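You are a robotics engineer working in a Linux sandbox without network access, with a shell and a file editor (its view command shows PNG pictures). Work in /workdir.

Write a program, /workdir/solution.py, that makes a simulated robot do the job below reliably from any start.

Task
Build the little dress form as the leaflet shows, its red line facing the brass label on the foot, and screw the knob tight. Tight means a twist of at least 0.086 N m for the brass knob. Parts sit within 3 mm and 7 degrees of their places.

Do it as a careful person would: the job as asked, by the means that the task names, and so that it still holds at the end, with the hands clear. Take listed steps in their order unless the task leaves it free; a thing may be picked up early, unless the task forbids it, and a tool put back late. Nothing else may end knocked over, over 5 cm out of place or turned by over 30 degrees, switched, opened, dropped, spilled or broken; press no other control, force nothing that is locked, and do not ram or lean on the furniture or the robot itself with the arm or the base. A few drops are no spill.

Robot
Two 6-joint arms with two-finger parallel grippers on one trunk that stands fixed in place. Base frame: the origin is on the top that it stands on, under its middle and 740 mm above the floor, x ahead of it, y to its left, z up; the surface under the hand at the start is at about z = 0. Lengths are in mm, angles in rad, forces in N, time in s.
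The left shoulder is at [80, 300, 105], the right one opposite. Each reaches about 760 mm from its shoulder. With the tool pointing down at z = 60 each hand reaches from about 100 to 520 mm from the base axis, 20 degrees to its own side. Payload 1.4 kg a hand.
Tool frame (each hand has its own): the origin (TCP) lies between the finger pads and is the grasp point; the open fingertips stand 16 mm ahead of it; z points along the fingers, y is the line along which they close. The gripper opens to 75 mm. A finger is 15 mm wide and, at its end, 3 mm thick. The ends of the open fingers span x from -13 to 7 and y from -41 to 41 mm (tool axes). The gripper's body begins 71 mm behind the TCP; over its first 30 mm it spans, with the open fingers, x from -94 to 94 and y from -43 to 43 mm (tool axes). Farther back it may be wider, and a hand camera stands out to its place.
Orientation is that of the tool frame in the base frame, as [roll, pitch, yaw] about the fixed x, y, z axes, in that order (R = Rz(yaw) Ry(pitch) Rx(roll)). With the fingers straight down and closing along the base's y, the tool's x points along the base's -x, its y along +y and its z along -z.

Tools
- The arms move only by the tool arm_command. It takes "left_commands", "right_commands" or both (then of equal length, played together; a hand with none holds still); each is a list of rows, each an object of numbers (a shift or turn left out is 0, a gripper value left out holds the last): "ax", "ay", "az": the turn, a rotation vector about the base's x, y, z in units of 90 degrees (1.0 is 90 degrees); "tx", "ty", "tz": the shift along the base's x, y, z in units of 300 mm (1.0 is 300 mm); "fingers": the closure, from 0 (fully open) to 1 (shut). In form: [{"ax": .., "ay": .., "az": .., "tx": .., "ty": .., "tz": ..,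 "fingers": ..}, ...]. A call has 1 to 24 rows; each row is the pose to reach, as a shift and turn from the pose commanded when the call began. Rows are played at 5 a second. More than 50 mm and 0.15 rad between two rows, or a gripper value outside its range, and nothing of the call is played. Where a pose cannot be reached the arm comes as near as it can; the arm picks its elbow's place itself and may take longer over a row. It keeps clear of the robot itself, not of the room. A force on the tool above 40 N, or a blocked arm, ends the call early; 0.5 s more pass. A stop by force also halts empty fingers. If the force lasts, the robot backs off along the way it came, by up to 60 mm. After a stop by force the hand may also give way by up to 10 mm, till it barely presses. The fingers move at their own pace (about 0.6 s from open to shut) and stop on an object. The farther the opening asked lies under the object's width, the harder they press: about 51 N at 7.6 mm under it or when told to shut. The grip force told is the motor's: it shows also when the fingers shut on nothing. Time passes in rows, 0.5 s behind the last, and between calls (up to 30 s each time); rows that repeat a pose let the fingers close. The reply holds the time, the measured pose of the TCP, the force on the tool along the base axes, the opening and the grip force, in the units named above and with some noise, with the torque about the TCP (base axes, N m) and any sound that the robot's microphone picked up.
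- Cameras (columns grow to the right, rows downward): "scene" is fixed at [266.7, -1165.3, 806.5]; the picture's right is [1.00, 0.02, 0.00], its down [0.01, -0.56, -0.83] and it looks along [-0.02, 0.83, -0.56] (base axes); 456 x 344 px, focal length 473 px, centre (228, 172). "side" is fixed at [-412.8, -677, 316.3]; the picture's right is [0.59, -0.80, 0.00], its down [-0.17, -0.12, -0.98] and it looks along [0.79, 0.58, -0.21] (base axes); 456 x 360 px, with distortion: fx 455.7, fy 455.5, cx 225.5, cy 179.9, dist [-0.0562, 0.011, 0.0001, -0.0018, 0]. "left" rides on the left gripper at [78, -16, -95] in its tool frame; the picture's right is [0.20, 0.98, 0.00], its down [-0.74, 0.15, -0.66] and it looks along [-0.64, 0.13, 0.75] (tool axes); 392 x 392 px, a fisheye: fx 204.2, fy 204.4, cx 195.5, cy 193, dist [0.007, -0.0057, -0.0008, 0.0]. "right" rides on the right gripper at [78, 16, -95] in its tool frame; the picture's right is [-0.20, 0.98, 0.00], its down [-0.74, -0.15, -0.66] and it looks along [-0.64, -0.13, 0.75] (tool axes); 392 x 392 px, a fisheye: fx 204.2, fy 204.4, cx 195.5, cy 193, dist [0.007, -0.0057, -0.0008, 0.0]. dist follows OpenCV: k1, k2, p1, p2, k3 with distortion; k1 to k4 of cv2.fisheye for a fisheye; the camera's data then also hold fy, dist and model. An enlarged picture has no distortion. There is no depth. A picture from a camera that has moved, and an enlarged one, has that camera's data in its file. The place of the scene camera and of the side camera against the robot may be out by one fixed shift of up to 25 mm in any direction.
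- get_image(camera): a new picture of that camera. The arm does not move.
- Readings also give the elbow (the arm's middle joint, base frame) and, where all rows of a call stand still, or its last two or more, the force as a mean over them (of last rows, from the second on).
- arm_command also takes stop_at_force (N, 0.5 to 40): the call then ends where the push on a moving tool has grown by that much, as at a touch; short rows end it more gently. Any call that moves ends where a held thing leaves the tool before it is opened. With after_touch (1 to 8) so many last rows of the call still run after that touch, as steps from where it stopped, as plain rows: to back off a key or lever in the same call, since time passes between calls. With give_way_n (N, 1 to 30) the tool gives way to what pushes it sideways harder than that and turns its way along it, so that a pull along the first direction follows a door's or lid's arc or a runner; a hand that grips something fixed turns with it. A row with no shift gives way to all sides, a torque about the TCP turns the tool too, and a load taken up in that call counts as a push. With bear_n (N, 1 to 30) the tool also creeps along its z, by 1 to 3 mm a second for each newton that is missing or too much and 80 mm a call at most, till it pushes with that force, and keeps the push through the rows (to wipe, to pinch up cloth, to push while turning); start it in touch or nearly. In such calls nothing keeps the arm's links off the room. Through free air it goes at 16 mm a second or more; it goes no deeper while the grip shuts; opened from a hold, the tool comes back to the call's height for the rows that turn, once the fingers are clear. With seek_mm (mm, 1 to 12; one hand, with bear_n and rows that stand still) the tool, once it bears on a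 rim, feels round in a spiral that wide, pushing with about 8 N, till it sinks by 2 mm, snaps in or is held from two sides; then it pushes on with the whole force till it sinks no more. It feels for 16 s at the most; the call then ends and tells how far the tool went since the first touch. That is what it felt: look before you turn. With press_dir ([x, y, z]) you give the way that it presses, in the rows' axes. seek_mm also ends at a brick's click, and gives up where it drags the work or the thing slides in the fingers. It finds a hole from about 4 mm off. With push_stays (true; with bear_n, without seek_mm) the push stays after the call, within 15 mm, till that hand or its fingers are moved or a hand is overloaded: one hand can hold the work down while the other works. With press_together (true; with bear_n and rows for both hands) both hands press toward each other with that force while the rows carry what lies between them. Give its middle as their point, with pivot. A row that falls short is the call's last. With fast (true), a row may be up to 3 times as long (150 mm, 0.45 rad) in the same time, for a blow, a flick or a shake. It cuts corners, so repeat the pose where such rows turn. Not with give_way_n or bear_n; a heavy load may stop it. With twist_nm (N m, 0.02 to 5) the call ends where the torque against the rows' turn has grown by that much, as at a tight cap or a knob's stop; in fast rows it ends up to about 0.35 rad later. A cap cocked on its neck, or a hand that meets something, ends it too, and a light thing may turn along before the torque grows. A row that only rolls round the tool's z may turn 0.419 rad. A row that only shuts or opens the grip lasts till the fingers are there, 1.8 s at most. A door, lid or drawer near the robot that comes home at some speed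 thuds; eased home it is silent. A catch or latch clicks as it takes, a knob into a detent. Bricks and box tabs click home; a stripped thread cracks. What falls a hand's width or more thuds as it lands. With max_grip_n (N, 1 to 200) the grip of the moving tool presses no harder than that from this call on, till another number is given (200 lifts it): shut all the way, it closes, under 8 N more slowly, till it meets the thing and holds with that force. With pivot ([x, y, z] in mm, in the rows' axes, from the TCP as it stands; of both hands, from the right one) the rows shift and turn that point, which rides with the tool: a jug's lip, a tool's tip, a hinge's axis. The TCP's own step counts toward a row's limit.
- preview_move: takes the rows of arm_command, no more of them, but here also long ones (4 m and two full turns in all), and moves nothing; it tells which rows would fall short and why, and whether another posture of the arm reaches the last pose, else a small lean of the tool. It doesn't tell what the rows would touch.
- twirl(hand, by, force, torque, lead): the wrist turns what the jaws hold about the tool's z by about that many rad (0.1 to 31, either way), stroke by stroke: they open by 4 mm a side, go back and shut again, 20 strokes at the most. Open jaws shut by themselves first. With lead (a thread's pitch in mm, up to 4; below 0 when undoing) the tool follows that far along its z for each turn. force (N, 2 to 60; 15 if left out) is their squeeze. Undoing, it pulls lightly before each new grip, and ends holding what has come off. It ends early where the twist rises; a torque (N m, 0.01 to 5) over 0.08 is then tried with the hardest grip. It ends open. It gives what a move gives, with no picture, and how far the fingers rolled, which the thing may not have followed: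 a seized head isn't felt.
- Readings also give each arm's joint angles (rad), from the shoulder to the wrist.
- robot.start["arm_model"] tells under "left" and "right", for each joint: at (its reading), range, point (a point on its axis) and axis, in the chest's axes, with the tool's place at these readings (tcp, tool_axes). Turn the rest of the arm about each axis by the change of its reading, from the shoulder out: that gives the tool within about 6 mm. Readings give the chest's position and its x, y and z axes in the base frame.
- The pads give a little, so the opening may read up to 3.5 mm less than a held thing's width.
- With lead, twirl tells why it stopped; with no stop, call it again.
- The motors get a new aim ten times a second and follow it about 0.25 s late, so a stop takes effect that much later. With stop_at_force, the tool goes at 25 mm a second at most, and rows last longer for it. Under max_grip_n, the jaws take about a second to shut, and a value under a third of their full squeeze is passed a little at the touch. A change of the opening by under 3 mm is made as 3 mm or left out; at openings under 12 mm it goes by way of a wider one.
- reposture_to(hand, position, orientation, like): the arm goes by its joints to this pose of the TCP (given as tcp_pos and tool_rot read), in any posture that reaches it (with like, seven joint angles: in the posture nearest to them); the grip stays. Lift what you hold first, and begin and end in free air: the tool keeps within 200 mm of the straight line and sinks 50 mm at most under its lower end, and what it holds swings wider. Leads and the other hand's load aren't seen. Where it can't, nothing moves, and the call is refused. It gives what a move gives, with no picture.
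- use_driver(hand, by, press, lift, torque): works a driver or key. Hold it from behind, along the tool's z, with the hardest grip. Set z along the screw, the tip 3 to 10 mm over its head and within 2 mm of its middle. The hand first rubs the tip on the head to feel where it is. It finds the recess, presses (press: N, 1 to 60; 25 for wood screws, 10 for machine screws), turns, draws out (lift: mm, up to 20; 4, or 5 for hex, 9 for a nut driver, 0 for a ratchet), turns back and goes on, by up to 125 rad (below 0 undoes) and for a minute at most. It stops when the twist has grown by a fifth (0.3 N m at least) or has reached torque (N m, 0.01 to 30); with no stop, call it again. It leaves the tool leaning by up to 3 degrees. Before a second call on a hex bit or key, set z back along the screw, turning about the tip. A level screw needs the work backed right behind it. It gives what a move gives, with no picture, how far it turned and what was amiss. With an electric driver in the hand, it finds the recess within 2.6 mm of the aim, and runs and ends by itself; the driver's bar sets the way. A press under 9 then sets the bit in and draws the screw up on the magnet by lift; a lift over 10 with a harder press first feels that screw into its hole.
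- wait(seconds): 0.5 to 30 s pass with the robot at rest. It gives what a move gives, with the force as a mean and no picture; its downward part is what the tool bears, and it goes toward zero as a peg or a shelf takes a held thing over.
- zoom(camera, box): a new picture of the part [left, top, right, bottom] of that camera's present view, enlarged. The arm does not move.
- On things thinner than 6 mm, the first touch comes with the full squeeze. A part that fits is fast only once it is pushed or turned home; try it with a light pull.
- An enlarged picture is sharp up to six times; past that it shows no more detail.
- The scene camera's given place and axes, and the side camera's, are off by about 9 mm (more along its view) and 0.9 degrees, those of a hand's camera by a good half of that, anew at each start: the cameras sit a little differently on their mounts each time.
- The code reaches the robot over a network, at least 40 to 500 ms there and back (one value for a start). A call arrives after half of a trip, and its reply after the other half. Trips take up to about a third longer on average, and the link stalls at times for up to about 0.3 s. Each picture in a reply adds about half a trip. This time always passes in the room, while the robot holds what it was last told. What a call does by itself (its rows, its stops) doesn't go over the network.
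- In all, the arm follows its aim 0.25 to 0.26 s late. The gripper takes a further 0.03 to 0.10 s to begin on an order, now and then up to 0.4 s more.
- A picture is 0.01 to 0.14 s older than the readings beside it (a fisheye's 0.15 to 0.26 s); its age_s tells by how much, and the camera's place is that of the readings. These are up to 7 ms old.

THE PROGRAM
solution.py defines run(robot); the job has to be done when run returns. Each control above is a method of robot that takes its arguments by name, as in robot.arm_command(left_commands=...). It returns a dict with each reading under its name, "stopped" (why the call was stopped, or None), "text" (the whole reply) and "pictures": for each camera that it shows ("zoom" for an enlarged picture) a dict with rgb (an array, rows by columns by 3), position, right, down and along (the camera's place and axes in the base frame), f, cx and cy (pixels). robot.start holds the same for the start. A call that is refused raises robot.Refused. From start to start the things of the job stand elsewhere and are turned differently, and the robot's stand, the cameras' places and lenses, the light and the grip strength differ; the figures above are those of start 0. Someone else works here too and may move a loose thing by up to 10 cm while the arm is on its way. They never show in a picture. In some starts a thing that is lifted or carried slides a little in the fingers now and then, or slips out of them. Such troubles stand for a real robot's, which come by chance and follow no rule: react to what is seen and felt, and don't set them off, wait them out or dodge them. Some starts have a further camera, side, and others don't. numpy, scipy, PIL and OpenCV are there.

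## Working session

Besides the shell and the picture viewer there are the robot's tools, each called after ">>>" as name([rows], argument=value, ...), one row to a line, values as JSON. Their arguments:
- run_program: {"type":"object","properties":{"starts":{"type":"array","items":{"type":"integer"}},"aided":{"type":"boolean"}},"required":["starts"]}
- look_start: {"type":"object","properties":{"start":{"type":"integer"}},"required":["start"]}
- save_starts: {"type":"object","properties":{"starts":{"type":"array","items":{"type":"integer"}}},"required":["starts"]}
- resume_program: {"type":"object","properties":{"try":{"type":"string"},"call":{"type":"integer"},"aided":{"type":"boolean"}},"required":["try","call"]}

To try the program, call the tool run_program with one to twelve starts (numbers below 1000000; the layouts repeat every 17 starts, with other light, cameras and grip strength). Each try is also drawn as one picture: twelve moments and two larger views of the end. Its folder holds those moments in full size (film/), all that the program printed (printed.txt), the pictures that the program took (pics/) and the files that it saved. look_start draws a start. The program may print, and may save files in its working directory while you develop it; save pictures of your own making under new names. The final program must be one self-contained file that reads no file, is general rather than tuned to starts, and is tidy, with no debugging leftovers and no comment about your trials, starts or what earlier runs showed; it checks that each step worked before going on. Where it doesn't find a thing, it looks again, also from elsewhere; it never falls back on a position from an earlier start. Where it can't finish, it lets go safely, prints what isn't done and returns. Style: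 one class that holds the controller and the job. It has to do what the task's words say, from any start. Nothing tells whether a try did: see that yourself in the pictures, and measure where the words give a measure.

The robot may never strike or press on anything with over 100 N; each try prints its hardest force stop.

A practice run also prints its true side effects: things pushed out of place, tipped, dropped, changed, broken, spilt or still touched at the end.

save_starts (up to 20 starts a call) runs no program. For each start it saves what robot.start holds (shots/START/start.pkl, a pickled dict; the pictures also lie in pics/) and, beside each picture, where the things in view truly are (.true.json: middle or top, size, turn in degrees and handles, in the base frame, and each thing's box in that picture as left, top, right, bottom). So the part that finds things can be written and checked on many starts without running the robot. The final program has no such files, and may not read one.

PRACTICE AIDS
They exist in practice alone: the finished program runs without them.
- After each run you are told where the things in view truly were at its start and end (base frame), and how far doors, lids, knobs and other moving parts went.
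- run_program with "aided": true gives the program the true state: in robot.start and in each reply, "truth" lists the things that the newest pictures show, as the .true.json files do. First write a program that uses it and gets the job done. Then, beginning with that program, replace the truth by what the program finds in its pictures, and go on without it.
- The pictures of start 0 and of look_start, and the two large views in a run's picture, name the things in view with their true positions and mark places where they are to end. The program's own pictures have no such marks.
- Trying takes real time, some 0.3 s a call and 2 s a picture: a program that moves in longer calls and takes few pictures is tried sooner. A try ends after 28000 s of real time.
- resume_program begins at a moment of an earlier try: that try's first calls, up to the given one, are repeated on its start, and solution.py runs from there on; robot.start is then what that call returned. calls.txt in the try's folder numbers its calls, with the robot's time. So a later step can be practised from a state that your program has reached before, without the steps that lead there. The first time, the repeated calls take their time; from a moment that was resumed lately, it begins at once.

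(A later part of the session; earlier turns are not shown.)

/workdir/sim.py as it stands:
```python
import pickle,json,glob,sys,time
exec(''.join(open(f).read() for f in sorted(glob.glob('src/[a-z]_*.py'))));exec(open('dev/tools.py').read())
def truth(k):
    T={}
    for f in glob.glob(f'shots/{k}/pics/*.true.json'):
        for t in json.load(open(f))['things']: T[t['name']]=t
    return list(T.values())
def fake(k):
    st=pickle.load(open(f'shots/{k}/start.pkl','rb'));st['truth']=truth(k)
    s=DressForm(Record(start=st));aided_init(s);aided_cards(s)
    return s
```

View /workdir/v/a.png

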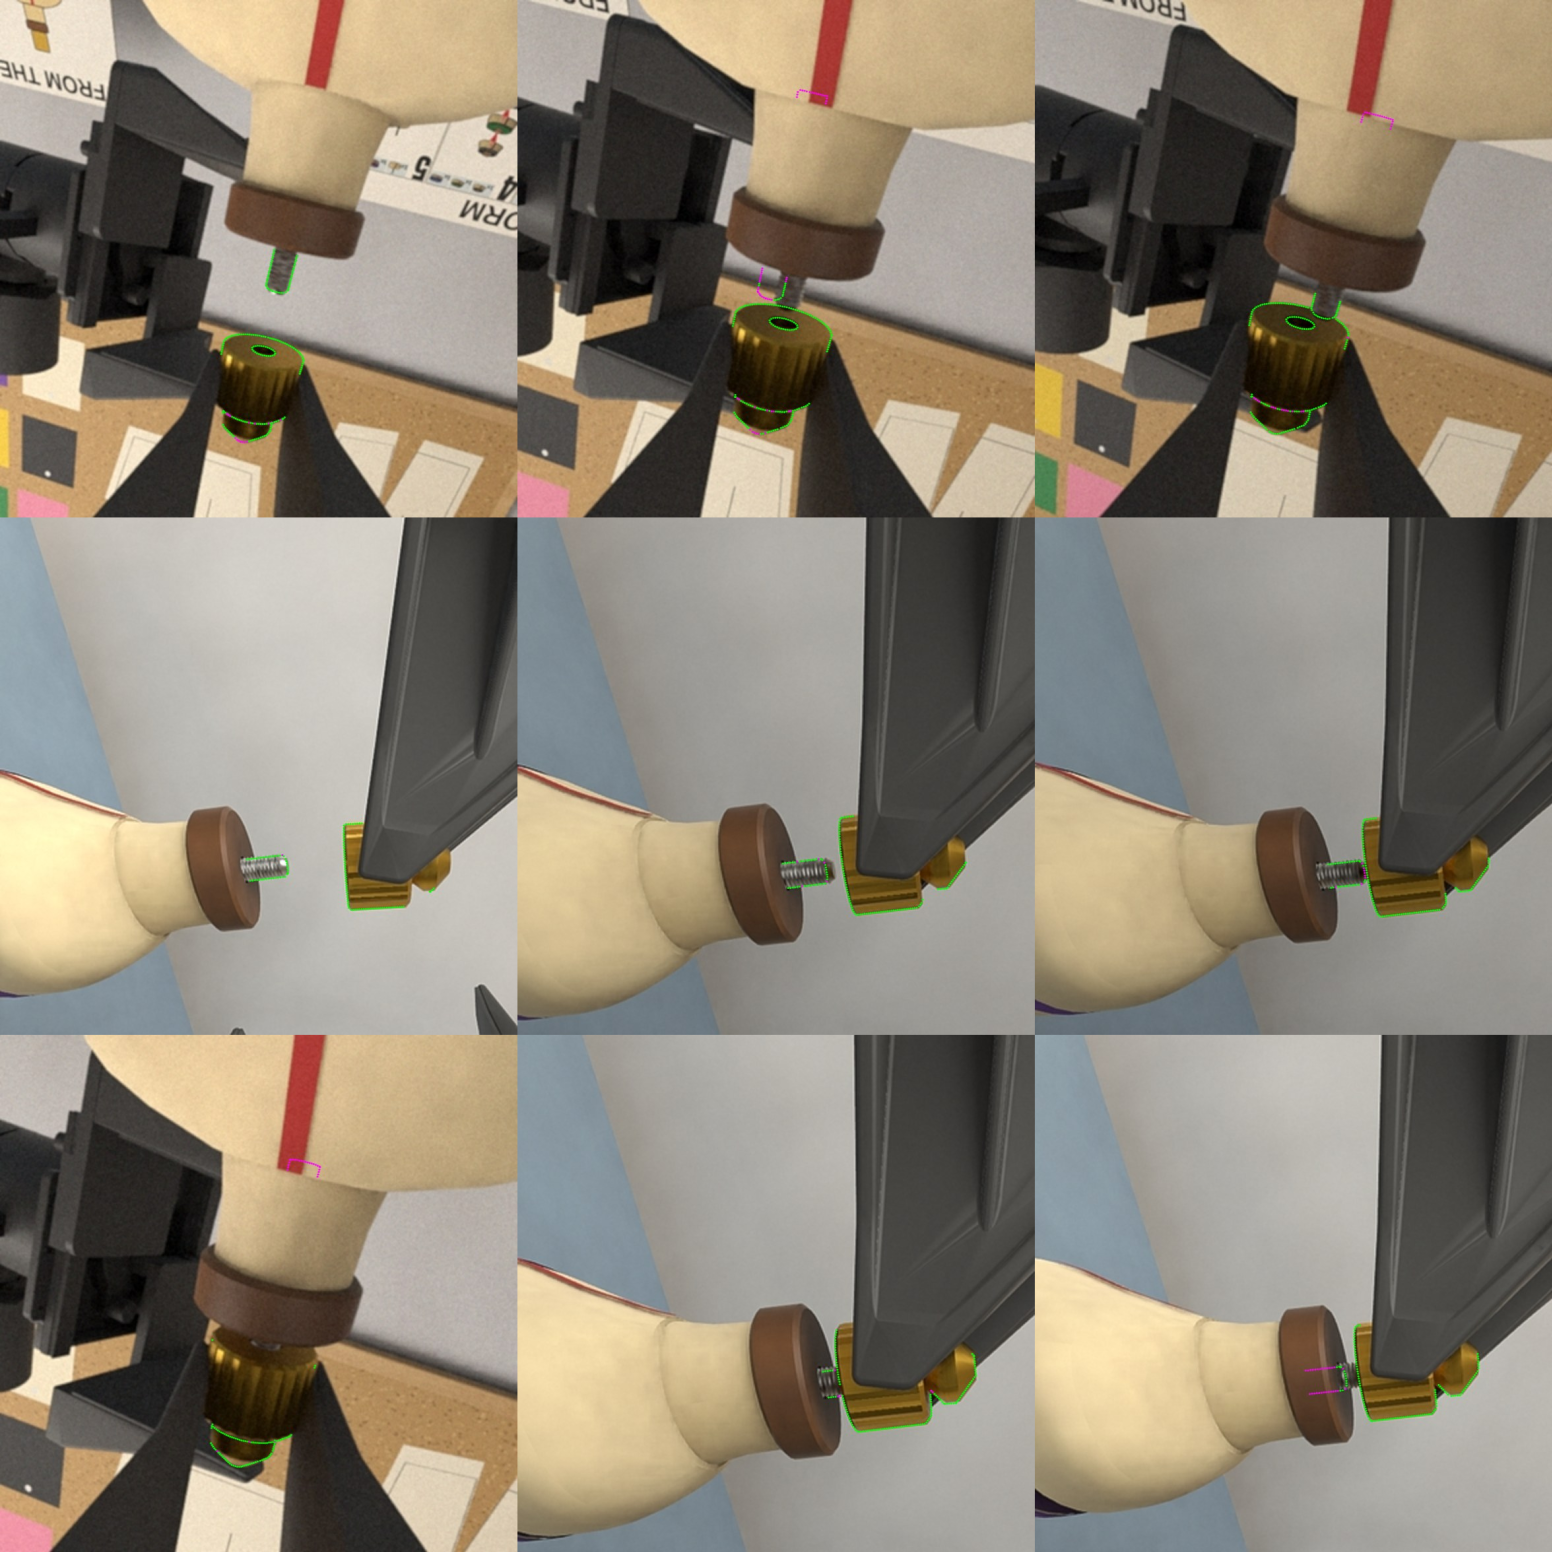

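```bash
cd /workdir; cat t17.py; cat util.py | head -20
```

```text
exec(open('sim.py').read())
s=fake(0)
def recs(d):
    f=open(d+'/views.pkl','rb')
    while True:
        try: yield pickle.load(f)
        except EOFError: return
import functools,os
@functools.cache
def files(d):
    calls=[int(l.split()[0]) for l in open(d+'/calls.txt') if 'zoom' in l]
    return dict(zip(calls,sorted(glob.glob(d+'/pics/*_zoom.png'),key=lambda f:int(os.path.basename(f).split('_')[0]))))
def pic_of(d,r,cache={}):
    key=(d,r[0])
    if key not in cache:
        cache.clear();f=files(d)[r[0]];j=json.load(open(f[:-3]+'json'));j['rgb']=cv2.imread(f)[...,::-1];cache[key]=as_picture(j,r[8])
    return cache[key]
def blockers(r):
    return [(s.finger if i=='finger' else s.palm if i=='palm' else s.shapes[i[0]][i[1]],b.astype(float),g) for i,b,g in r[7]]
if __name__=='__main__':
  REV={'32':('bust','waist'),'40':('waist','shoulder','midriff')}
  out=[]
  for d in sorted(glob.glob('runs/03[68]_start*')):
    k=d.split('start')[1];seen=set()
    for r in recs(d):
        n=r[1]
        if n not in KEYED[1:] or r[2] or r[10]<.75 or (r[0],n) in seen or r[0]>900: continue
        seen.add((r[0],n))
        try: pic=pic_of(d,r)
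        except KeyError: continue
        frame=r[5]@pose(r[11]);B=blockers(r);solid=s.shapes[n][0]
        line=np.flatnonzero((solid.paints==PAINT['red'])&(np.roll(solid.paints,1)==PAINT['cream']))
        for back,faces in enumerate((line,line-20)):
            pts=carry(frame,solid.centres[faces,None]+np.outer(np.arange(-9,10),[1,0,0]));mid=pts[:,9]
            facing=-(solid.normals[faces]@frame[:3,:3].T*unit(mid)).sum(1);px=project(pic,pts)
            ok=(facing>.1)&shows(pic,px).all(1)&s.unblocked(pts[:,4],B)&s.unblocked(pts[:,14],B)&s.unblocked(mid,B)
            c=sample(pic.colour,px)
            for i in np.flatnonzero(ok):
                out.append((int(k),n,r[0],bool(back)==(n in REV.get(k,())),facing[i],np.linalg.norm(px[i,11]-px[i,7]),np.linalg.norm(mid[i]),pic.focal[0],c[i]))
  pickle.dump(out,open('lines.pkl','wb'));print(len(out))
import pickle,numpy as np,cv2,sys,glob
def sheet(ims,cols,out,s=1):
    h=max(i.shape[0] for i in ims);w=max(i.shape[1] for i in ims)
    M=np.zeros((h*((len(ims)+cols-1)//cols),w*cols,3),np.uint8)
    for k,i in enumerate(ims): M[k//cols*h:k//cols*h+i.shape[0],k%cols*w:k%cols*w+i.shape[1]]=i
    cv2.imwrite(out,cv2.resize(M[...,::-1],None,fx=s,fy=s,interpolation=cv2.INTER_AREA if s<1 else cv2.INTER_CUBIC))
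```

```bash
cd /workdir; ls; wc -l src/*.py; cat src/a_head.py src/b_math.py src/c_shape.py
```

```text
D.pkl
ba0.py
ba1.py
cand.npy
dev
ed.py
fixk.py
geo.pkl
k1.py
k2.py
k3.py
k4.py
kin.pkl
kin.py
kin2.py
kin3.py
kin4.pkl
kin4.py
kin5.py
kin6.py
lg
lines.pkl
log.txt
maps.py
mk
mkr
mont.py
off.py
paint.pkl
pcol.py
pics
qs.py
res.pkl
runs
sh.py
shots
show.py
sim.py
solution.py
src
src_ctx7
st.py
start0
t1.py
t10.py
t11.py
t12.py
t13.py
t14.py
t15.py
t16.py
t17.py
t18.py
t2.py
t3.py
t4.py
t5.py
t6.py
t7.py
t8.py
t9.py
tab.py
util.py
v
views.pkl
   126 src/a_head.py
   162 src/b_math.py
   238 src/c_shape.py
   376 src/d_core.py
   306 src/e_plan.py
   233 src/f_find.py
   291 src/g_handle.py
   145 src/h_job.py
    10 src/z_run.py
  1887 total
"""Builds the little dress form on its iron foot and screws the brass knob tight.

The hand cameras match shape models of the parts to their pictures.  One Kalman filter holds the
poses of all parts together with the errors of both arms, so every look also calibrates the arm.
Lengths are in mm, angles in rad, and poses are 4 x 4 matrices.  A part's own frame has its origin
in the middle of its underside, z up, x along its length, and its front toward -y.
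"""
from types import SimpleNamespace as Record

import cv2
import numpy as np
from scipy.ndimage import median_filter
from scipy.spatial import ConvexHull
from scipy.spatial.transform import Rotation

DEG = np.pi / 180
DOWN = np.array([0, 0, -1])

# ---------------------------------------------------------------- the robot

SIDES = {'left': 1, 'right': -1}
JOINT_ZERO = np.array([0, 0, 90, 90, 90, 0]) * DEG
JOINT_LOW = np.array([-2.583, -1.536, 0.035, -1.536, 0.035, -2.059])
JOINT_HIGH = np.array([3.019, 2.059, 3.054, 1.536, 3.107, 2.059])
JOINT_POINTS = np.array([[60, 300, 64], [80, 300, 105], [80, 300, 369], [325, 300, 429], [325, 300, 355],
                         [325, 300, 319.7]])
JOINT_AXES = np.array([[0, 0, -1], [0, 1, 0], [0, 1, 0], [0, 1, 0], [1, 0, 0], [0, 0, 1]])
TOOL_POINT = np.array([281, 300, 188.7])
JOINT_LAG = np.array([7.5, 18, 11, 10, 9.5, 9.5]) * 1e-3  # how far friction keeps a joint behind its aim
JOINT_PLAY = np.array([3, 0.5, 0, 0, 1, 1]) * 1e-3  # how far a link stays behind its motor
CAMERA_MOUNT = {'left': (78, -16, -94.8, -0.5997, -0.4879, 1.3036),
                'right': (78, 16, -94.8, -0.5154, -0.6325, 1.6898)}
# Balls (x, y, z, radius) that fill the left arm's links in their zero posture, the hand and a finger.
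LINK_BALLS = [[(60, 300, 35, 46), (70, 300, 100, 46)], [(80, 300, z, 36) for z in (155, 205, 255, 310, 369)],
              [(105, 300, 405, 38)] + [(x, 300, 429, 35) for x in (150, 195, 240, 285)],
              [(325, 300, 429, 40), (350, 300, 390, 40), (365, 300, 355, 38)], [(325, 300, 345, 36)]]
HAND_BALLS = ([(85, -18, -106, 21), (5, -4, -114, 12), (30, -9, -112, 12), (55, -13, -110, 12), (-44, 0, -108, 34),
               (-44, 0, -140, 34), (-80, 0, -98, 24)] + [(x, y, -74, 18) for x in (-80, -45, -10) for y in (-30, 0, 30)])
FINGER_BALLS = [(2, 2, 13.5, 3.5), (-4, 2, 13.5, 3.5), (0, 4, 3, 5.5), (-12, 4, 2, 5.5), (-1, 7, -12, 8),
                (-22, 7, -10, 8), (-3, 10, -30, 11), (-22, 10, -28, 11), (-42, 10, -30, 11), (-7, 14, -52, 15),
                (-35, 14, -52, 15), (-62, 14, -52, 15), (-85, 14, -56, 15)]
BODY_BALLS = np.array([(70, y, 100, 56) for y in (-300, 300)] + [(64, y, 21, 48) for y in (-375, -300, -225, 225, 300, 375)]
                      + [(26 - 0.39 * z, 0, z, 38) for z in range(0, 600, 40)] + [(-20, 0, 20, 60)])
PARKED = np.array([-0.75, -0.45, 1.35, 0.95, 1.57, 0])
FISHEYE_RIM = 222
OPEN_GAP = 75.0

# What is estimated of each arm: where it lies in the filter's state, its expected value and its spread.
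OFFSETS, STAND, SAG, MOUNT, WOBBLE = slice(0, 6), slice(6, 12), slice(12, 15), slice(15, 21), slice(21, 27)
ARM_MEAN = np.r_[0, 0.008, [0] * 8, -0.019, 0, 1.7e-5, 2.3e-5, 4.5e-5, [0] * 12]
ARM_SPREAD = np.r_[0.008, 0.008, 0.01, 0.055, 0.04, 0.04, 25, 12, 12, 0.003, 0.005, 0.001, [1.5e-5] * 3,
                   3, 3.5, 6, [0.006] * 3, [0.55] * 3, [0.002] * 3]

# ---------------------------------------------------------------- the parts

# Colours as (brightness, red - blue, green - others) in log units against the table's colour:
# the mean, then the lower triangle of the root of the covariance.
PAINTS = {
    'table': (0.15, 0.01, 0.00, 0.204, 0.002, 0.052, 0.000, 0.000, 0.025),
    'cream': (-0.02, 0.45, 0.05, 0.310, 0.010, 0.071, 0.003, 0.005, 0.027),
    'wood': (-0.14, 0.70, 0.05, 0.333, -0.004, 0.085, 0.007, 0.015, 0.034),
    'brown': (-0.64, 0.55, -0.04, 0.350, 0.034, 0.163, 0.005, 0.005, 0.028),
    'yellow': (0.01, 1.12, 0.31, 0.269, -0.142, 0.254, -0.068, 0.105, 0.036),
    'green': (-0.32, 0.10, 0.38, 0.269, 0.043, 0.079, -0.085, -0.067, 0.072),
    'blue': (-0.34, -0.46, -0.11, 0.255, 0.114, 0.164, 0.001, 0.004, 0.027),
    'purple': (-0.27, -0.02, -0.38, 0.265, 0.046, 0.076, 0.065, 0.061, 0.072),
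    'red': (-0.75, 1.07, -0.38, 0.313, -0.051, 0.202, 0.036, -0.097, 0.066),
    'black': (-0.69, 0.22, -0.01, 0.441, 0.025, 0.074, 0.005, 0.004, 0.028),
    'brass': (-0.55, 1.09, 0.26, 0.301, -0.060, 0.304, -0.029, 0.083, 0.051),
    'steel': (-0.32, 0.17, 0.00, 0.532, 0.000, 0.111, 0.001, 0.001, 0.027),
    'label': (-0.06, 1.18, 0.28, 0.202, -0.032, 0.119, -0.009, 0.037, 0.031),
    'hole': (-1.43, 0.84, -0.09, 0.548, -0.085, 0.187, 0.026, 0.007, 0.174),
    'felt': (-0.43, 0.59, -0.25, 0.418, -0.029, 0.194, 0.039, -0.104, 0.043),
    'iron': (-0.66, 0.14, -0.01, 0.273, 0.033, 0.101, 0.000, 0.000, 0.026),
}
PAINT = {name: number for number, name in enumerate(PAINTS)}
PAINT_MEAN = np.array([p[:3] for p in PAINTS.values()], np.float32)
PAINT_WHITEN = np.linalg.inv([[[p[3], 0, 0], [p[4], p[5], 0], p[6:]] for p in PAINTS.values()]).astype(np.float32)
OPPONENT = np.array([[1 / 3, 1 / 3, 1 / 3], [1, 0, -1], [-0.5, 1, -0.5]], np.float32)

# Outlines at several heights: (z, half length, half depth, y of the middle), or (z, radius).
SECTIONS = {
    'seat': ('blue', [(0, 40.1, 27.1, 1), (10, 41.95, 28.65, 1.5), (20.1, 42.75, 29.2, 1.9), (26, 42.85, 29.3, 1.95)]),
    'hip': ('green', [(0, 42.7, 29.15, 2), (11, 41.5, 28.6, 1.75), (22.1, 38.85, 27.2, 1.25), (28, 37.3, 26.3, 1)]),
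    'waist': ('black', [(0, 37.15, 26.1, 1), (10, 33.7, 24.25, 0.55), (20.1, 30.5, 22.2, 0.2), (26, 29.7, 21.7, 0)]),
    'midriff': ('yellow', [(0, 29.4, 21.45, 0), (10, 30.2, 22.25, -0.4), (20.1, 32.1, 24.05, -0.7), (26, 33, 25.1, -1)]),
    'bust': ('purple', [(0, 33.15, 25.05, -1), (12, 35.6, 28.25, -2.45), (24.1, 38, 29.1, -2.8), (30, 38.75, 27.85, -2)]),
}
SHOULDER = [(0, 38.6, 27.6, -2), (9, 41.4, 25.35, -0.25), (17, 43.2, 22.35, 0.9), (23, 39, 19.7, 0.8),
            (28, 28.7, 17.2, 0.5), (31, 17.1, 15.8, 0)]
ORDER = ['foot', 'ring', 'sleeve', 'plate', 'seat', 'hip', 'waist', 'midriff', 'bust', 'shoulder', 'neck', 'disc',
         'knob']
HEIGHT = dict(zip(ORDER, [20, 18, 36, 13, 26, 28, 26, 26, 30, 31, 18, 10, 28]))

SHAPE_SPREAD = np.array([0.04, 0.04, 0.04, 0.002, 0.002, 0.002])  # what the models' own errors add to a fit
FINGER = [(-62, 46, 13, -40), (-20, 23, 8, -17), (0, 13, 4, -7), (16, 6, 1.5, -1)]  # z, half width and thickness, x
ROUND = ('ring', 'sleeve', 'neck', 'disc', 'knob')
KEYED = ORDER[3:10]
PEG = {name: 'foot' if i < 3 else below if i < 9 else 'shoulder' for i, (below, name) in enumerate(zip(ORDER, ORDER[1:]))}
PEG_TIP = {'foot': 83, 'shoulder': 70.5, **{name: HEIGHT[name] + 9.05 for name in ORDER[3:9]}}
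# How a part is gripped by its sides: the height and the y of the pads' middle, and the width there.
GRIP = {'ring': (12.5, 0, 54), 'sleeve': (25, 0, 32), 'plate': (11.5, 0, 54), 'seat': (15, 1.9, 58.6),
        'hip': (13, 1.9, 58), 'waist': (12.5, 0.9, 51.5), 'midriff': (16, -1, 50), 'bust': (16, -2.7, 58.2),
        'shoulder': (12, -1.5, 54), 'neck': (12, 0, 29), 'disc': (11, 0, 31), 'knob': (10.5, 0, 21.6)}
# By how many degrees a part may have tipped over in a fall; the ring and the sleeve are alike at both ends.
TIPS = {'foot': [], 'ring': [90], 'sleeve': [90], 'shoulder': [110], 'neck': [95, 180], 'disc': [90, 180], 'knob': [90],
        **{name: [90, 157, 180] for name in ORDER[3:9]}}
# What marks a part from above: its paint, at which height, the radius within it and the radius beyond it.
MARKS = {'foot': ('iron', 18, 48, 70), 'ring': ('felt', 14, 22, 35), 'sleeve': ('brown', 22, 13, 30),
         'plate': ('brown', 12, 26, 47), 'seat': ('blue', 26, 27, 55), 'hip': ('green', 28, 25, 55),
         'waist': ('black', 26, 21, 50), 'midriff': ('yellow', 26, 24, 46), 'bust': ('purple', 30, 27, 54),
         'shoulder': ('cream', 18, 23, 52), 'neck': ('cream', 11, 12, 23), 'disc': ('brown', 7, 13, 22),
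         'knob': ('brass', 11, 8, 21)}
CELL = 3
CELLS = np.stack(np.meshgrid(np.arange(-30, 780, CELL), np.arange(-750, 750, CELL), indexing='ij'), -1)
# The left hand's poses for looking over the table: x, y, and the yaw and tilt in degrees.
SURVEY = [(380, 340, 15, 30), (260, 290, 45, 30), (260, 390, 75, 30), (300, 340, 75, 40), (300, 140, 30, 20),
          (140, 40, -45, 30), (340, 40, -90, 40), (260, 290, -60, 30)]
HOVER = 40  # how far above a part the hand stops to look at it
ARRIVAL = np.array([26, 21, 16, 12])  # how far above its peg's tip a carried part stops, if the arm reaches that high
ENTERED = 4.2  # how far a part sinks below its peg's tip only if it is on it; the arm yields by less
FELT_GAP = 48.4  # the felt ring would be squashed by a firm grip
KNOB_GAP = 40  # how far the jaws open between two strokes round the knob
TWIST = 0.1  # N m beyond the joints' friction that end a stroke: over tight, and too little to turn the foot
IN_JAWS = np.array([1.2, 1.2, 1.2, 0.03, 0.03, 0.03])  # how far a part may shift as the jaws close on it
ON_STACK = np.array([2, 2, 0.3, 0.012, 0.012, 0.05])  # how far a push may shift a part within the stack's play

# ---------------------------------------------------------------- poses and kinematics

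def unit(v):
    return v / (np.linalg.norm(v, axis=-1, keepdims=True) + 1e-12)


def skew(v):
    return np.cross(np.eye(3), v[..., None, :])


def pose(step):
    """The pose for (..., 6) values: a shift and a rotation vector."""
    step = np.asarray(step, float)
    angle = np.linalg.norm(step[..., 3:], axis=-1)[..., None, None]
    k = skew(unit(step[..., 3:]))
    result = np.zeros(step.shape[:-1] + (4, 4))
    result[..., :3, :3] = np.eye(3) + np.sin(angle) * k + (1 - np.cos(angle)) * k @ k
    result[..., :3, 3] = step[..., :3]
    result[..., 3, 3] = 1
    return result


def step_of(frame):
    """The reverse of pose()."""
    turn = Rotation.from_matrix(frame[..., :3, :3].reshape(-1, 3, 3)).as_rotvec()
    return np.concatenate([frame[..., :3, 3], turn.reshape(frame.shape[:-2] + (3,))], -1)


def at(x=0.0, y=0.0, z=0.0, roll=0.0, pitch=0.0, yaw=0.0):
    """A pose from a shift and a rotation vector, whose parts may be arrays."""
    return pose(np.stack(np.broadcast_arrays(x, y, z, roll, pitch, yaw), -1))


inverse = np.linalg.inv


def carry(frame, points):
    return points @ np.swapaxes(frame[..., :3, :3], -1, -2) + frame[..., None, :3, 3]


def adjoint(frame):
    rot = frame[:3, :3]
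    return np.block([[rot, skew(frame[:3, 3]) @ rot], [np.zeros((3, 3)), rot]])


def yaw_of(frame):
    return np.arctan2(frame[..., 1, 0], frame[..., 0, 0])


def tilt_of(frame):
    return np.arccos(np.clip(frame[..., 2, 2], -1, 1))


def wrapped(angle):
    return (angle + np.pi) % (2 * np.pi) - np.pi


def pointing(yaw, tilt):
    """The tool with its jaws level, pointing down and tilted toward the direction yaw."""
    return at(yaw=yaw) @ at(pitch=np.pi - tilt)


def withdrawn(tool, way, axially):
    """A tool's pose moved straight up, or else back along its fingers."""
    return tool @ at(z=-way) if axially else at(z=way) @ tool


def link_frames(hand, angles):
    """How each of the six links is moved from its zero posture, and lastly the tool's pose."""
    side = SIDES[hand]
    points, axes = JOINT_POINTS * [1, side, 1], JOINT_AXES * [side, 1, side]
    turns = (angles - JOINT_ZERO)[..., None] * axes
    frames = pose(np.concatenate([points + 0 * turns, turns], -1)) @ at(*-points.T)
    for i in range(1, 6):
        frames[..., i, :, :] = frames[..., i - 1, :, :] @ frames[..., i, :, :]
    return np.concatenate([frames, frames[..., 5:, :, :] @ at(*TOOL_POINT * [1, side, 1], pitch=np.pi)], -3)


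def tool_at(hand, angles):
    return link_frames(hand, angles)[..., 6, :, :]


def angles_for(hand, tool):
    """Joint angles for tool poses; nan where the arm is too short."""
    side = SIDES[hand]
    rot = tool[..., :3, :3] * [-1, 1, -1]
    wrist = tool[..., :3, 3] + rot @ [44, 0, 166.3] - [60, 300 * side, 105]
    bearing = np.arctan2(wrist[..., 1], wrist[..., 0])
    rot = at(yaw=-bearing)[..., :3, :3] @ rot
    pitch = np.arctan2(rot[..., 0, 2], rot[..., 2, 2])
    out = np.hypot(wrist[..., 0], wrist[..., 1]) - 20 + 74 * np.sin(pitch)
    up = wrist[..., 2] + 74 * np.cos(pitch)
    upper, fore = 264, np.hypot(245, 60)
    cosine = (out ** 2 + up ** 2 - upper ** 2 - fore ** 2) / (2 * upper * fore)
    bend = np.arccos(np.where(abs(cosine) < 1, cosine, np.nan))
    shoulder = np.arctan2(out, up) - np.arctan2(fore * np.sin(bend), upper + fore * np.cos(bend))
    elbow = bend + np.arctan2(60, 245)
    return np.stack([-side * bearing, shoulder, elbow, wrapped(pitch + np.pi - shoulder - elbow),
                     np.pi / 2 - side * np.arcsin(np.clip(rot[..., 1, 2], -1, 1)),
                     side * np.arctan2(rot[..., 1, 0], rot[..., 1, 1])], -1)


def room_in_joints(angles):
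    """How far the joints are from their ends, and the elbow from being stretched."""
    room = np.minimum(angles - JOINT_LOW, JOINT_HIGH - angles).min(-1)
    return np.nan_to_num(np.minimum(room, 0.3 * (angles[..., 2] - 0.3)), nan=-9)


def bent_by(errors, angles):
    """What offsets and gravity add to the joint angles."""
    pitch = np.cumsum(angles[..., 1:4], -1)
    reach = np.stack([264 * np.sin(pitch[..., 0]), 252 * np.sin(pitch[..., 1] - 0.24), 130 * np.sin(pitch[..., 2])], -1)
    sag = errors[..., SAG] * np.cumsum(reach[..., ::-1], -1)[..., ::-1]
    return errors[..., OFFSETS] + sag @ np.eye(6)[1:4]


def stand_of(hand, errors):
    foot = at(*JOINT_POINTS[0] * [1, SIDES[hand], 1])
    return foot @ pose(errors[..., STAND]) @ inverse(foot)


def true_tool(hand, angles, errors):
    return stand_of(hand, errors) @ tool_at(hand, angles + bent_by(errors, angles)) @ pose(errors[..., WOBBLE])


def true_mount(hand, errors):
    return pose(CAMERA_MOUNT[hand]) @ pose(errors[..., MOUNT])


def hand_balls(hand, gap):
    """The balls that fill a hand, in its tool's frame."""
    finger = np.array(FINGER_BALLS) + [0, gap / 2, 0, 0]
    return np.vstack([np.array(HAND_BALLS) * [1, SIDES[hand], 1, 1], finger, finger * [1, -1, 1, 1]])


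def arm_balls(hand, angles, gap, load=()):
    """The balls that fill an arm and its load: their middles and radii, from the base outward."""
    groups = [np.array(balls) * [1, SIDES[hand], 1, 1] for balls in LINK_BALLS]
    groups.append(np.vstack([hand_balls(hand, gap), *load]))
    frames = link_frames(hand, angles)
    return (np.concatenate([carry(frames[..., i, :, :], balls[:, :3]) for i, balls in zip((0, 1, 2, 3, 4, 6), groups)], -2),
            np.concatenate(groups)[:, 3])


def ball_gaps(first, first_radii, second, second_radii):
    """The least distance between two sets of balls."""
    square = ((first ** 2).sum(-1)[..., None] + (second ** 2).sum(-1)[..., None, :]
              - 2 * first @ np.swapaxes(second, -1, -2))
    return (np.sqrt(square.clip(0)) - first_radii[:, None] - second_radii).min((-2, -1))



def runs_of(flags):
    """The first index of each run of true flags, and the one after its last."""
    return np.flatnonzero(np.diff(np.r_[0, flags, 0])).reshape(-1, 2)


def on_table(frame, shift, turn):
    """The spread, in its own axes, of a part that may be shifted and turned on the table."""
    up = np.abs(frame[2, :3])
    return np.r_[0.05 + shift * np.sqrt(1 - up.clip(max=1) ** 2), 0.001 + turn * up]

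# ---------------------------------------------------------------- shape models

def oval(power=2.0, count=40):
    """Unit outline of a superellipse; its last and first points lie either side of the front."""
    t = (np.arange(count) + 0.5) * 2 * np.pi / count - np.pi / 2
    c = np.c_[np.cos(t), np.sin(t)]
    return c / ((np.abs(c) ** power).sum(1) ** (1 / power))[:, None]


def oblong(bevel_x=1e-3, bevel_y=1e-3):
    """Unit outline of a rectangle with cut corners."""
    x, y = 1 - bevel_x, 1 - bevel_y
    return np.array([[x, -1], [1, -y], [1, y], [x, 1], [-x, 1], [-1, y], [-1, -y], [-x, -1]])


def loft(rings, paints, outline, creases=(), stripe=None):
    """A nearly convex solid through the rings, with one paint for each band from bottom to top."""
    rings = np.array([list(r) + [r[1], 0, 0][len(r) - 2:] for r in rings], float)
    ends = rings[[0, -1]] * [1, 1e-3, 1e-3, 1, 1]
    z, a, b, y, x = np.vstack([ends[0], rings, ends[1]]).T[:, :, None]
    grid = np.stack([x + a * outline[:, 0], y + b * outline[:, 1], z + 0 * outline[:, 0]], -1)
    rows, count = grid.shape[:2]
    paints = [paints] * (rows - 1) if isinstance(paints, str) else paints
    paint = np.repeat([[PAINT[p]] for p in paints], count, axis=1)
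    if stripe:
        grid[1:stripe + 1, [0, -1], 0] = 2, -2
        paint[1:stripe, -1] = PAINT['red']
    after = np.roll(grid, -1, 1)
    normals = np.cross(after[:-1] - grid[1:], after[1:] - grid[:-1]).reshape(-1, 3)
    index = np.arange(rows * count).reshape(rows, count)
    around = np.stack([index[1:-1], np.roll(index, -1, 1)[1:-1], index[:-2], index[1:-1]], -1).reshape(-1, 4)
    upward = np.stack([index[:-1], index[1:], np.roll(index, 1, 1)[:-1], index[:-1]], -1).reshape(-1, 4)
    edges = np.vstack([around, upward])
    points, paint = grid.reshape(-1, 3), paint.ravel()
    marked = paint[edges[:, 2]] != paint[edges[:, 3]]
    marked[:len(around)] |= np.isin(around[:, 0] // count - 1, creases)
    planes = ConvexHull(points).equations
    middle = (points.min(0) + points.max(0)) / 2
    return Record(points=points, normals=unit(normals), areas=np.linalg.norm(normals, axis=1) / 2, paints=paint,
                  centres=((grid[:-1] + grid[1:] + after[:-1] + after[1:]) / 4).reshape(-1, 3),
                  ends=edges[:, :2], faces=edges[:, 2:], marked=marked, middle=middle,
                  half=points.max(0) - middle,
                  planes=planes[np.unique(np.round(planes * [12, 12, 12, 1]), axis=0, return_index=True)[1]],
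                  radius=np.linalg.norm(points - middle, axis=1).max())


def part_shapes():
    """The solids that make up each part."""
    def tenon(z):
        return loft([(z, 10.95, 5.95), (z + 8.5, 10.95, 5.95), (z + 9.05, 10.35, 5.35)], 'wood', oblong(0.06, 0.1))

    def bored(hole, rings, paint, crease=True):
        return loft([(0, hole)] + rings + [(rings[-1][0], hole)], ['hole'] + [paint] * (len(rings) + 1) + ['hole'],
                    oval(2, 32), [len(rings)] if crease else [])

    shapes = {name: [loft(rings, [paint, 'cream', 'cream', paint, paint], oval(2.39), stripe=4), tenon(rings[-1][0])]
              for name, (paint, rings) in SECTIONS.items()}
    shapes['foot'] = [loft([(0.3, 59.7), (15.5, 59.7), (16.4, 58.7), (19.5, 54.3)], 'iron', oval(2, 64)),
                      loft([(19.5, 4.82), (82.4, 4.82), (83, 4.2)], 'steel', oblong(0.1, 0.1)),
                      loft([(20.5, 22.4, 5.83, -41.65), (20.6, 22.4, 5.83, -41.65)], 'label', oblong())]
    shapes['ring'] = [bored(7.3, [(0, 24), (3.8, 26.85), (12.4, 27), (18, 23.1)], 'felt')]
    shapes['sleeve'] = [loft([(0, 15.95), (4.9, 15.95), (8, 13.55)], 'brown', oval(2, 32)),
                        loft([(8, 13.55), (14, 15.9), (19, 16), (24, 15.4), (28, 13.55)], 'brown', oval(2, 32)),
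                        loft([(28, 13.55), (30.9, 15.95), (36, 16), (36, 7.35)], ['brown'] * 4 + ['hole'],
                             oval(2, 32), [2])]
    shapes['plate'] = [loft([(0, 39.95, 26.95), (13, 39.95, 26.95)], 'brown', oval(2.39), [1]), tenon(13)]
    shapes['shoulder'] = [loft(SHOULDER, 'cream', oval(2.38), stripe=6),
                          loft([(31, 2.76), (69.9, 2.76), (70.5, 2.16)], 'steel', oval(2, 12))]
    shapes['stud'] = shapes['shoulder'][1:]
    shapes['neck'] = [bored(3.3, [(0, 14.85), (6, 13.8), (12, 13.2), (18, 13.1)], 'cream')]
    shapes['disc'] = [bored(3.25, [(0, 15.15), (8.5, 15.5), (9.9, 14.4)], 'brown', False)]
    shapes['knob'] = [loft([(0, 3.15), (0, 10.8), (15.5, 10.8), (16.8, 9.5)], ['hole'] + ['brass'] * 4, oval(2, 24)),
                      loft([(16.8, 2.9), (20.3, 7.1), (23, 7.2), (28, 2)], 'brass', oval(2, 16))]
    return shapes


def resting_poses(name, solids, tip):
    """A part's poses over the origin of the table when it is tipped by so many degrees, turned every way."""
    frame = at(roll=tip * DEG) @ at(z=-0.45 * HEIGHT[name])
    lowest = carry(frame, np.vstack([np.zeros(3)] + [solid.points for solid in solids]))[:, 2].min()
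    yaws = np.arange(0, 1 if name in ROUND and tip % 180 == 0 else 360, 30) * DEG
    return at(z=-lowest, yaw=yaws) @ frame


def on_edge(name, frame):
    """Whether a section lies on its side, so that its rim may overhang the fingers' way from above."""
    return name in KEYED and abs(frame[2, 2]) < 0.7


def opening(width):
    """How far the jaws open to take something of that width."""
    return np.minimum(OPEN_GAP, width + 22)


def corner_distance(first, second):
    """The distance from a square corner, given those from its two faces; negative inside."""
    return np.hypot(first.clip(0), second.clip(0)) + np.maximum(first, second).clip(max=0)


def distance_to(solid, points):
    """Roughly how far points (in its own frame) are from a solid."""
    offset, radius = np.abs(points - solid.middle), solid.half[:2].min()
    aside = np.linalg.norm((offset[..., :2] - solid.half[:2] + radius).clip(0), axis=-1) - radius
    return corner_distance(aside, offset[..., 2] - solid.half[2])


def filling(solid):
    """Balls that fill a solid."""
    lines = [np.linspace(-h, h, int(h / 9) + 1 + (h > 2)) for h in (solid.half - 8).clip(0)]
    points = solid.middle + np.stack(np.meshgrid(*lines), -1).reshape(-1, 3)
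    return np.c_[points, np.full(len(points), 9)]


def hides(solid, eye, points, grow=-0.35):
    """Which of the points lie behind the solid, seen from the eye (all in its own frame)."""
    ray = points - eye
    t = np.clip(ray @ (solid.middle - eye) / (ray * ray).sum(1), 0, 1)
    near = np.linalg.norm(eye + t[:, None] * ray - solid.middle, axis=1) < solid.radius + max(grow, 0)
    hidden = np.zeros(len(points), bool)
    if near.any():
        slope = ray[near] @ solid.planes[:, :3].T
        cut = (grow - solid.planes[:, 3] - solid.planes[:, :3] @ eye) / np.where(slope == 0, 1e-9, slope)
        hidden[near] = np.where(slope < 0, cut, 0).max(1) < np.where(slope >= 0, cut, 1).min(1).clip(max=1)
    return hidden


def edge_samples(solid, eye, spacing):
    """Points on the outline and the marked lines as seen from the eye, about `spacing` rad apart."""
    facing = (solid.normals * unit(eye - solid.centres)).sum(1)[solid.faces]
    rim = (facing[:, 0] > 0) != (facing[:, 1] > 0)
    chosen = np.flatnonzero(rim | (solid.marked & (facing.min(1) > 0.12)))
    a, b = solid.points[solid.ends[chosen, 0]], solid.points[solid.ends[chosen, 1]]
    run = np.r_[0, np.cumsum(np.linalg.norm(unit(a - eye) - unit(b - eye), axis=1))]
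    stops = np.arange(spacing / 2, run[-1], spacing)
    k = np.searchsorted(run, stops) - 1
    share = ((stops - run[k]) / (run[k + 1] - run[k]))[:, None]
    edge = chosen[k]
    faces = np.where((facing[edge, 0] > 0)[:, None], solid.faces[edge], solid.faces[edge, ::-1])
    along = unit(b - a)[k]
    across = solid.centres[faces[:, 1]] - solid.centres[faces[:, 0]]
    across -= along * (across * along).sum(1, keepdims=True)
    return dict(point=a[k] + share * (b - a)[k], along=along,
                outward=unit(np.where(rim[edge, None], solid.normals[faces].sum(1), across)),
                inner=solid.paints[faces[:, 0]], outer=np.where(rim[edge], -1, solid.paints[faces[:, 1]]))


# ---------------------------------------------------------------- pictures

def log_colour(rgb):
    return np.log(cv2.GaussianBlur(rgb.astype(np.float32), (0, 0), 0.6) + 8) @ OPPONENT.T


def as_picture(data, table):
    """A hand camera's picture with its lens, its colours against the table's, and how blown out they are."""
    blown = ((data['rgb'].max(-1) - 232.0) / 18).clip(0, 1)
    return Record(rgb=data['rgb'], colour=np.dstack([log_colour(data['rgb']) - table, blown]).astype(np.float32),
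                  focal=np.array([data['f'], data.get('fy', data['f'])]),
                  centre=np.array([data['cx'], data['cy']]) - 0.5, size=np.array(data['rgb'].shape[1::-1]),
                  lens=[*data['dist'][::-1], 1] if data.get('model') == 'fisheye' else None)


def project(picture, points):
    """Pixels of points given in the camera's frame."""
    if picture.lens is None:
        return points[..., :2] / np.maximum(points[..., 2:], 1) * picture.focal + picture.centre
    r = np.linalg.norm(points[..., :2], axis=-1, keepdims=True) + 1e-9
    t = np.arctan2(r, points[..., 2:])
    return points[..., :2] * t * np.polyval(picture.lens, t * t) / r * picture.focal + picture.centre


def rays(picture, pixels):
    xy = (pixels - picture.centre) / picture.focal
    if picture.lens is None:
        return unit(np.c_[xy, np.ones(len(xy))])
    r = t = np.linalg.norm(xy, axis=1) + 1e-9
    for _ in range(4):
        t = r / np.polyval(picture.lens, t * t)
    return np.c_[xy * (np.sin(t) / r)[:, None], np.cos(t)]


def shows(picture, pixels, border=3):
    inside = ((pixels > border) & (pixels < picture.size - 1 - border)).all(-1)
    if picture.lens is not None:
        inside &= np.linalg.norm(pixels - picture.centre, axis=-1) < FISHEYE_RIM - border
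    return inside


def sample(image, pixels):
    flat = pixels.reshape(len(pixels), -1, 2).astype(np.float32)
    found = cv2.remap(image, flat, None, cv2.INTER_LINEAR, borderMode=cv2.BORDER_REPLICATE)
    return found.reshape(pixels.shape[:-1] + image.shape[2:])


def from_above(picture, camera, layers, height):
    """The layers of a picture, drawn on the table's cells as if all they show were at that height."""
    pixels = project(picture, carry(inverse(camera), np.dstack([CELLS, np.full(CELLS.shape[:2], height)])))
    return np.moveaxis(sample(layers, pixels) * shows(picture, pixels)[..., None], -1, 0).astype(np.float32)


def ring_mean(cells, inner, outer):
    steps = np.arange(-(outer // CELL), outer // CELL + 1) * CELL
    radius = np.hypot(*np.meshgrid(steps, steps))
    ring = (radius >= inner) & (radius <= outer)
    return cv2.filter2D(cells, -1, ring / ring.sum())


def misfit(colour, paint):
    """Squared distance of (n, m, 3) colours from one paint, or from n paints."""
    off = colour[..., :3] - PAINT_MEAN[paint][..., None, :]
    off[..., 0] = np.maximum(off[..., 0], 0.35 * off[..., 0] - 0.4)  # shadows may be deep
    off[..., 1:] *= 1 - colour[..., 3:] * (off[..., 1:2] < 0)  # glare bleaches a warm tint
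    return ((off @ np.swapaxes(PAINT_WHITEN[paint], -1, -2)) ** 2).sum(-1)


def likeness(colour, paint, limit=9):
    return 1 / (1 + (misfit(colour, paint) / limit) ** 3)


def find_edges(picture, edges, reach):
    """The likeliest edges along each normal: their offsets in pixels and their scores."""
    gap = 3 if picture.lens is None else 2
    steps = np.arange(-reach - gap - 1, reach + gap + 2)
    side = edges.normal[:, None, ::-1] * [1, -1]
    line = edges.pixel[:, None] + steps[:, None] * edges.normal[:, None]
    colour = sum(sample(picture.colour, line + s * side) for s in (-1.2, 0, 1.2)) / 3
    first = likeness(colour, edges.inner)
    second = np.where((edges.outer < 0)[:, None], 1 - 0.7 * first, likeness(colour, edges.outer))
    light = np.exp(colour[..., :1] * 0.5)
    tone = np.concatenate([light * 2, colour[..., 1:3] * light * [1.2, 1.6]], -1)
    slope = np.linalg.norm(tone[:, 2:] - tone[:, :-2], axis=-1)[:, gap - 1:1 - gap]
    left, mid, right = slope[:, :-2], slope[:, 1:-1], slope[:, 2:]
    score = (mid > left) * (mid >= right) * mid ** 2 / (mid ** 2 + 0.08 ** 2) * (mid > 0.03)
    score *= first[:, 1:-2 * gap - 1] * second[:, 2 * gap + 1:-1] * shows(picture, line[:, gap + 1:-gap - 1], gap + 1)
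    offset = steps[gap + 1:-gap - 1] + 0.5 * (left - right) / np.minimum(left - 2 * mid + right, -1e-6)
    best = np.argsort(-score, axis=1)[:, :4]
    return np.take_along_axis(offset, best, 1), np.take_along_axis(score, best, 1)
```

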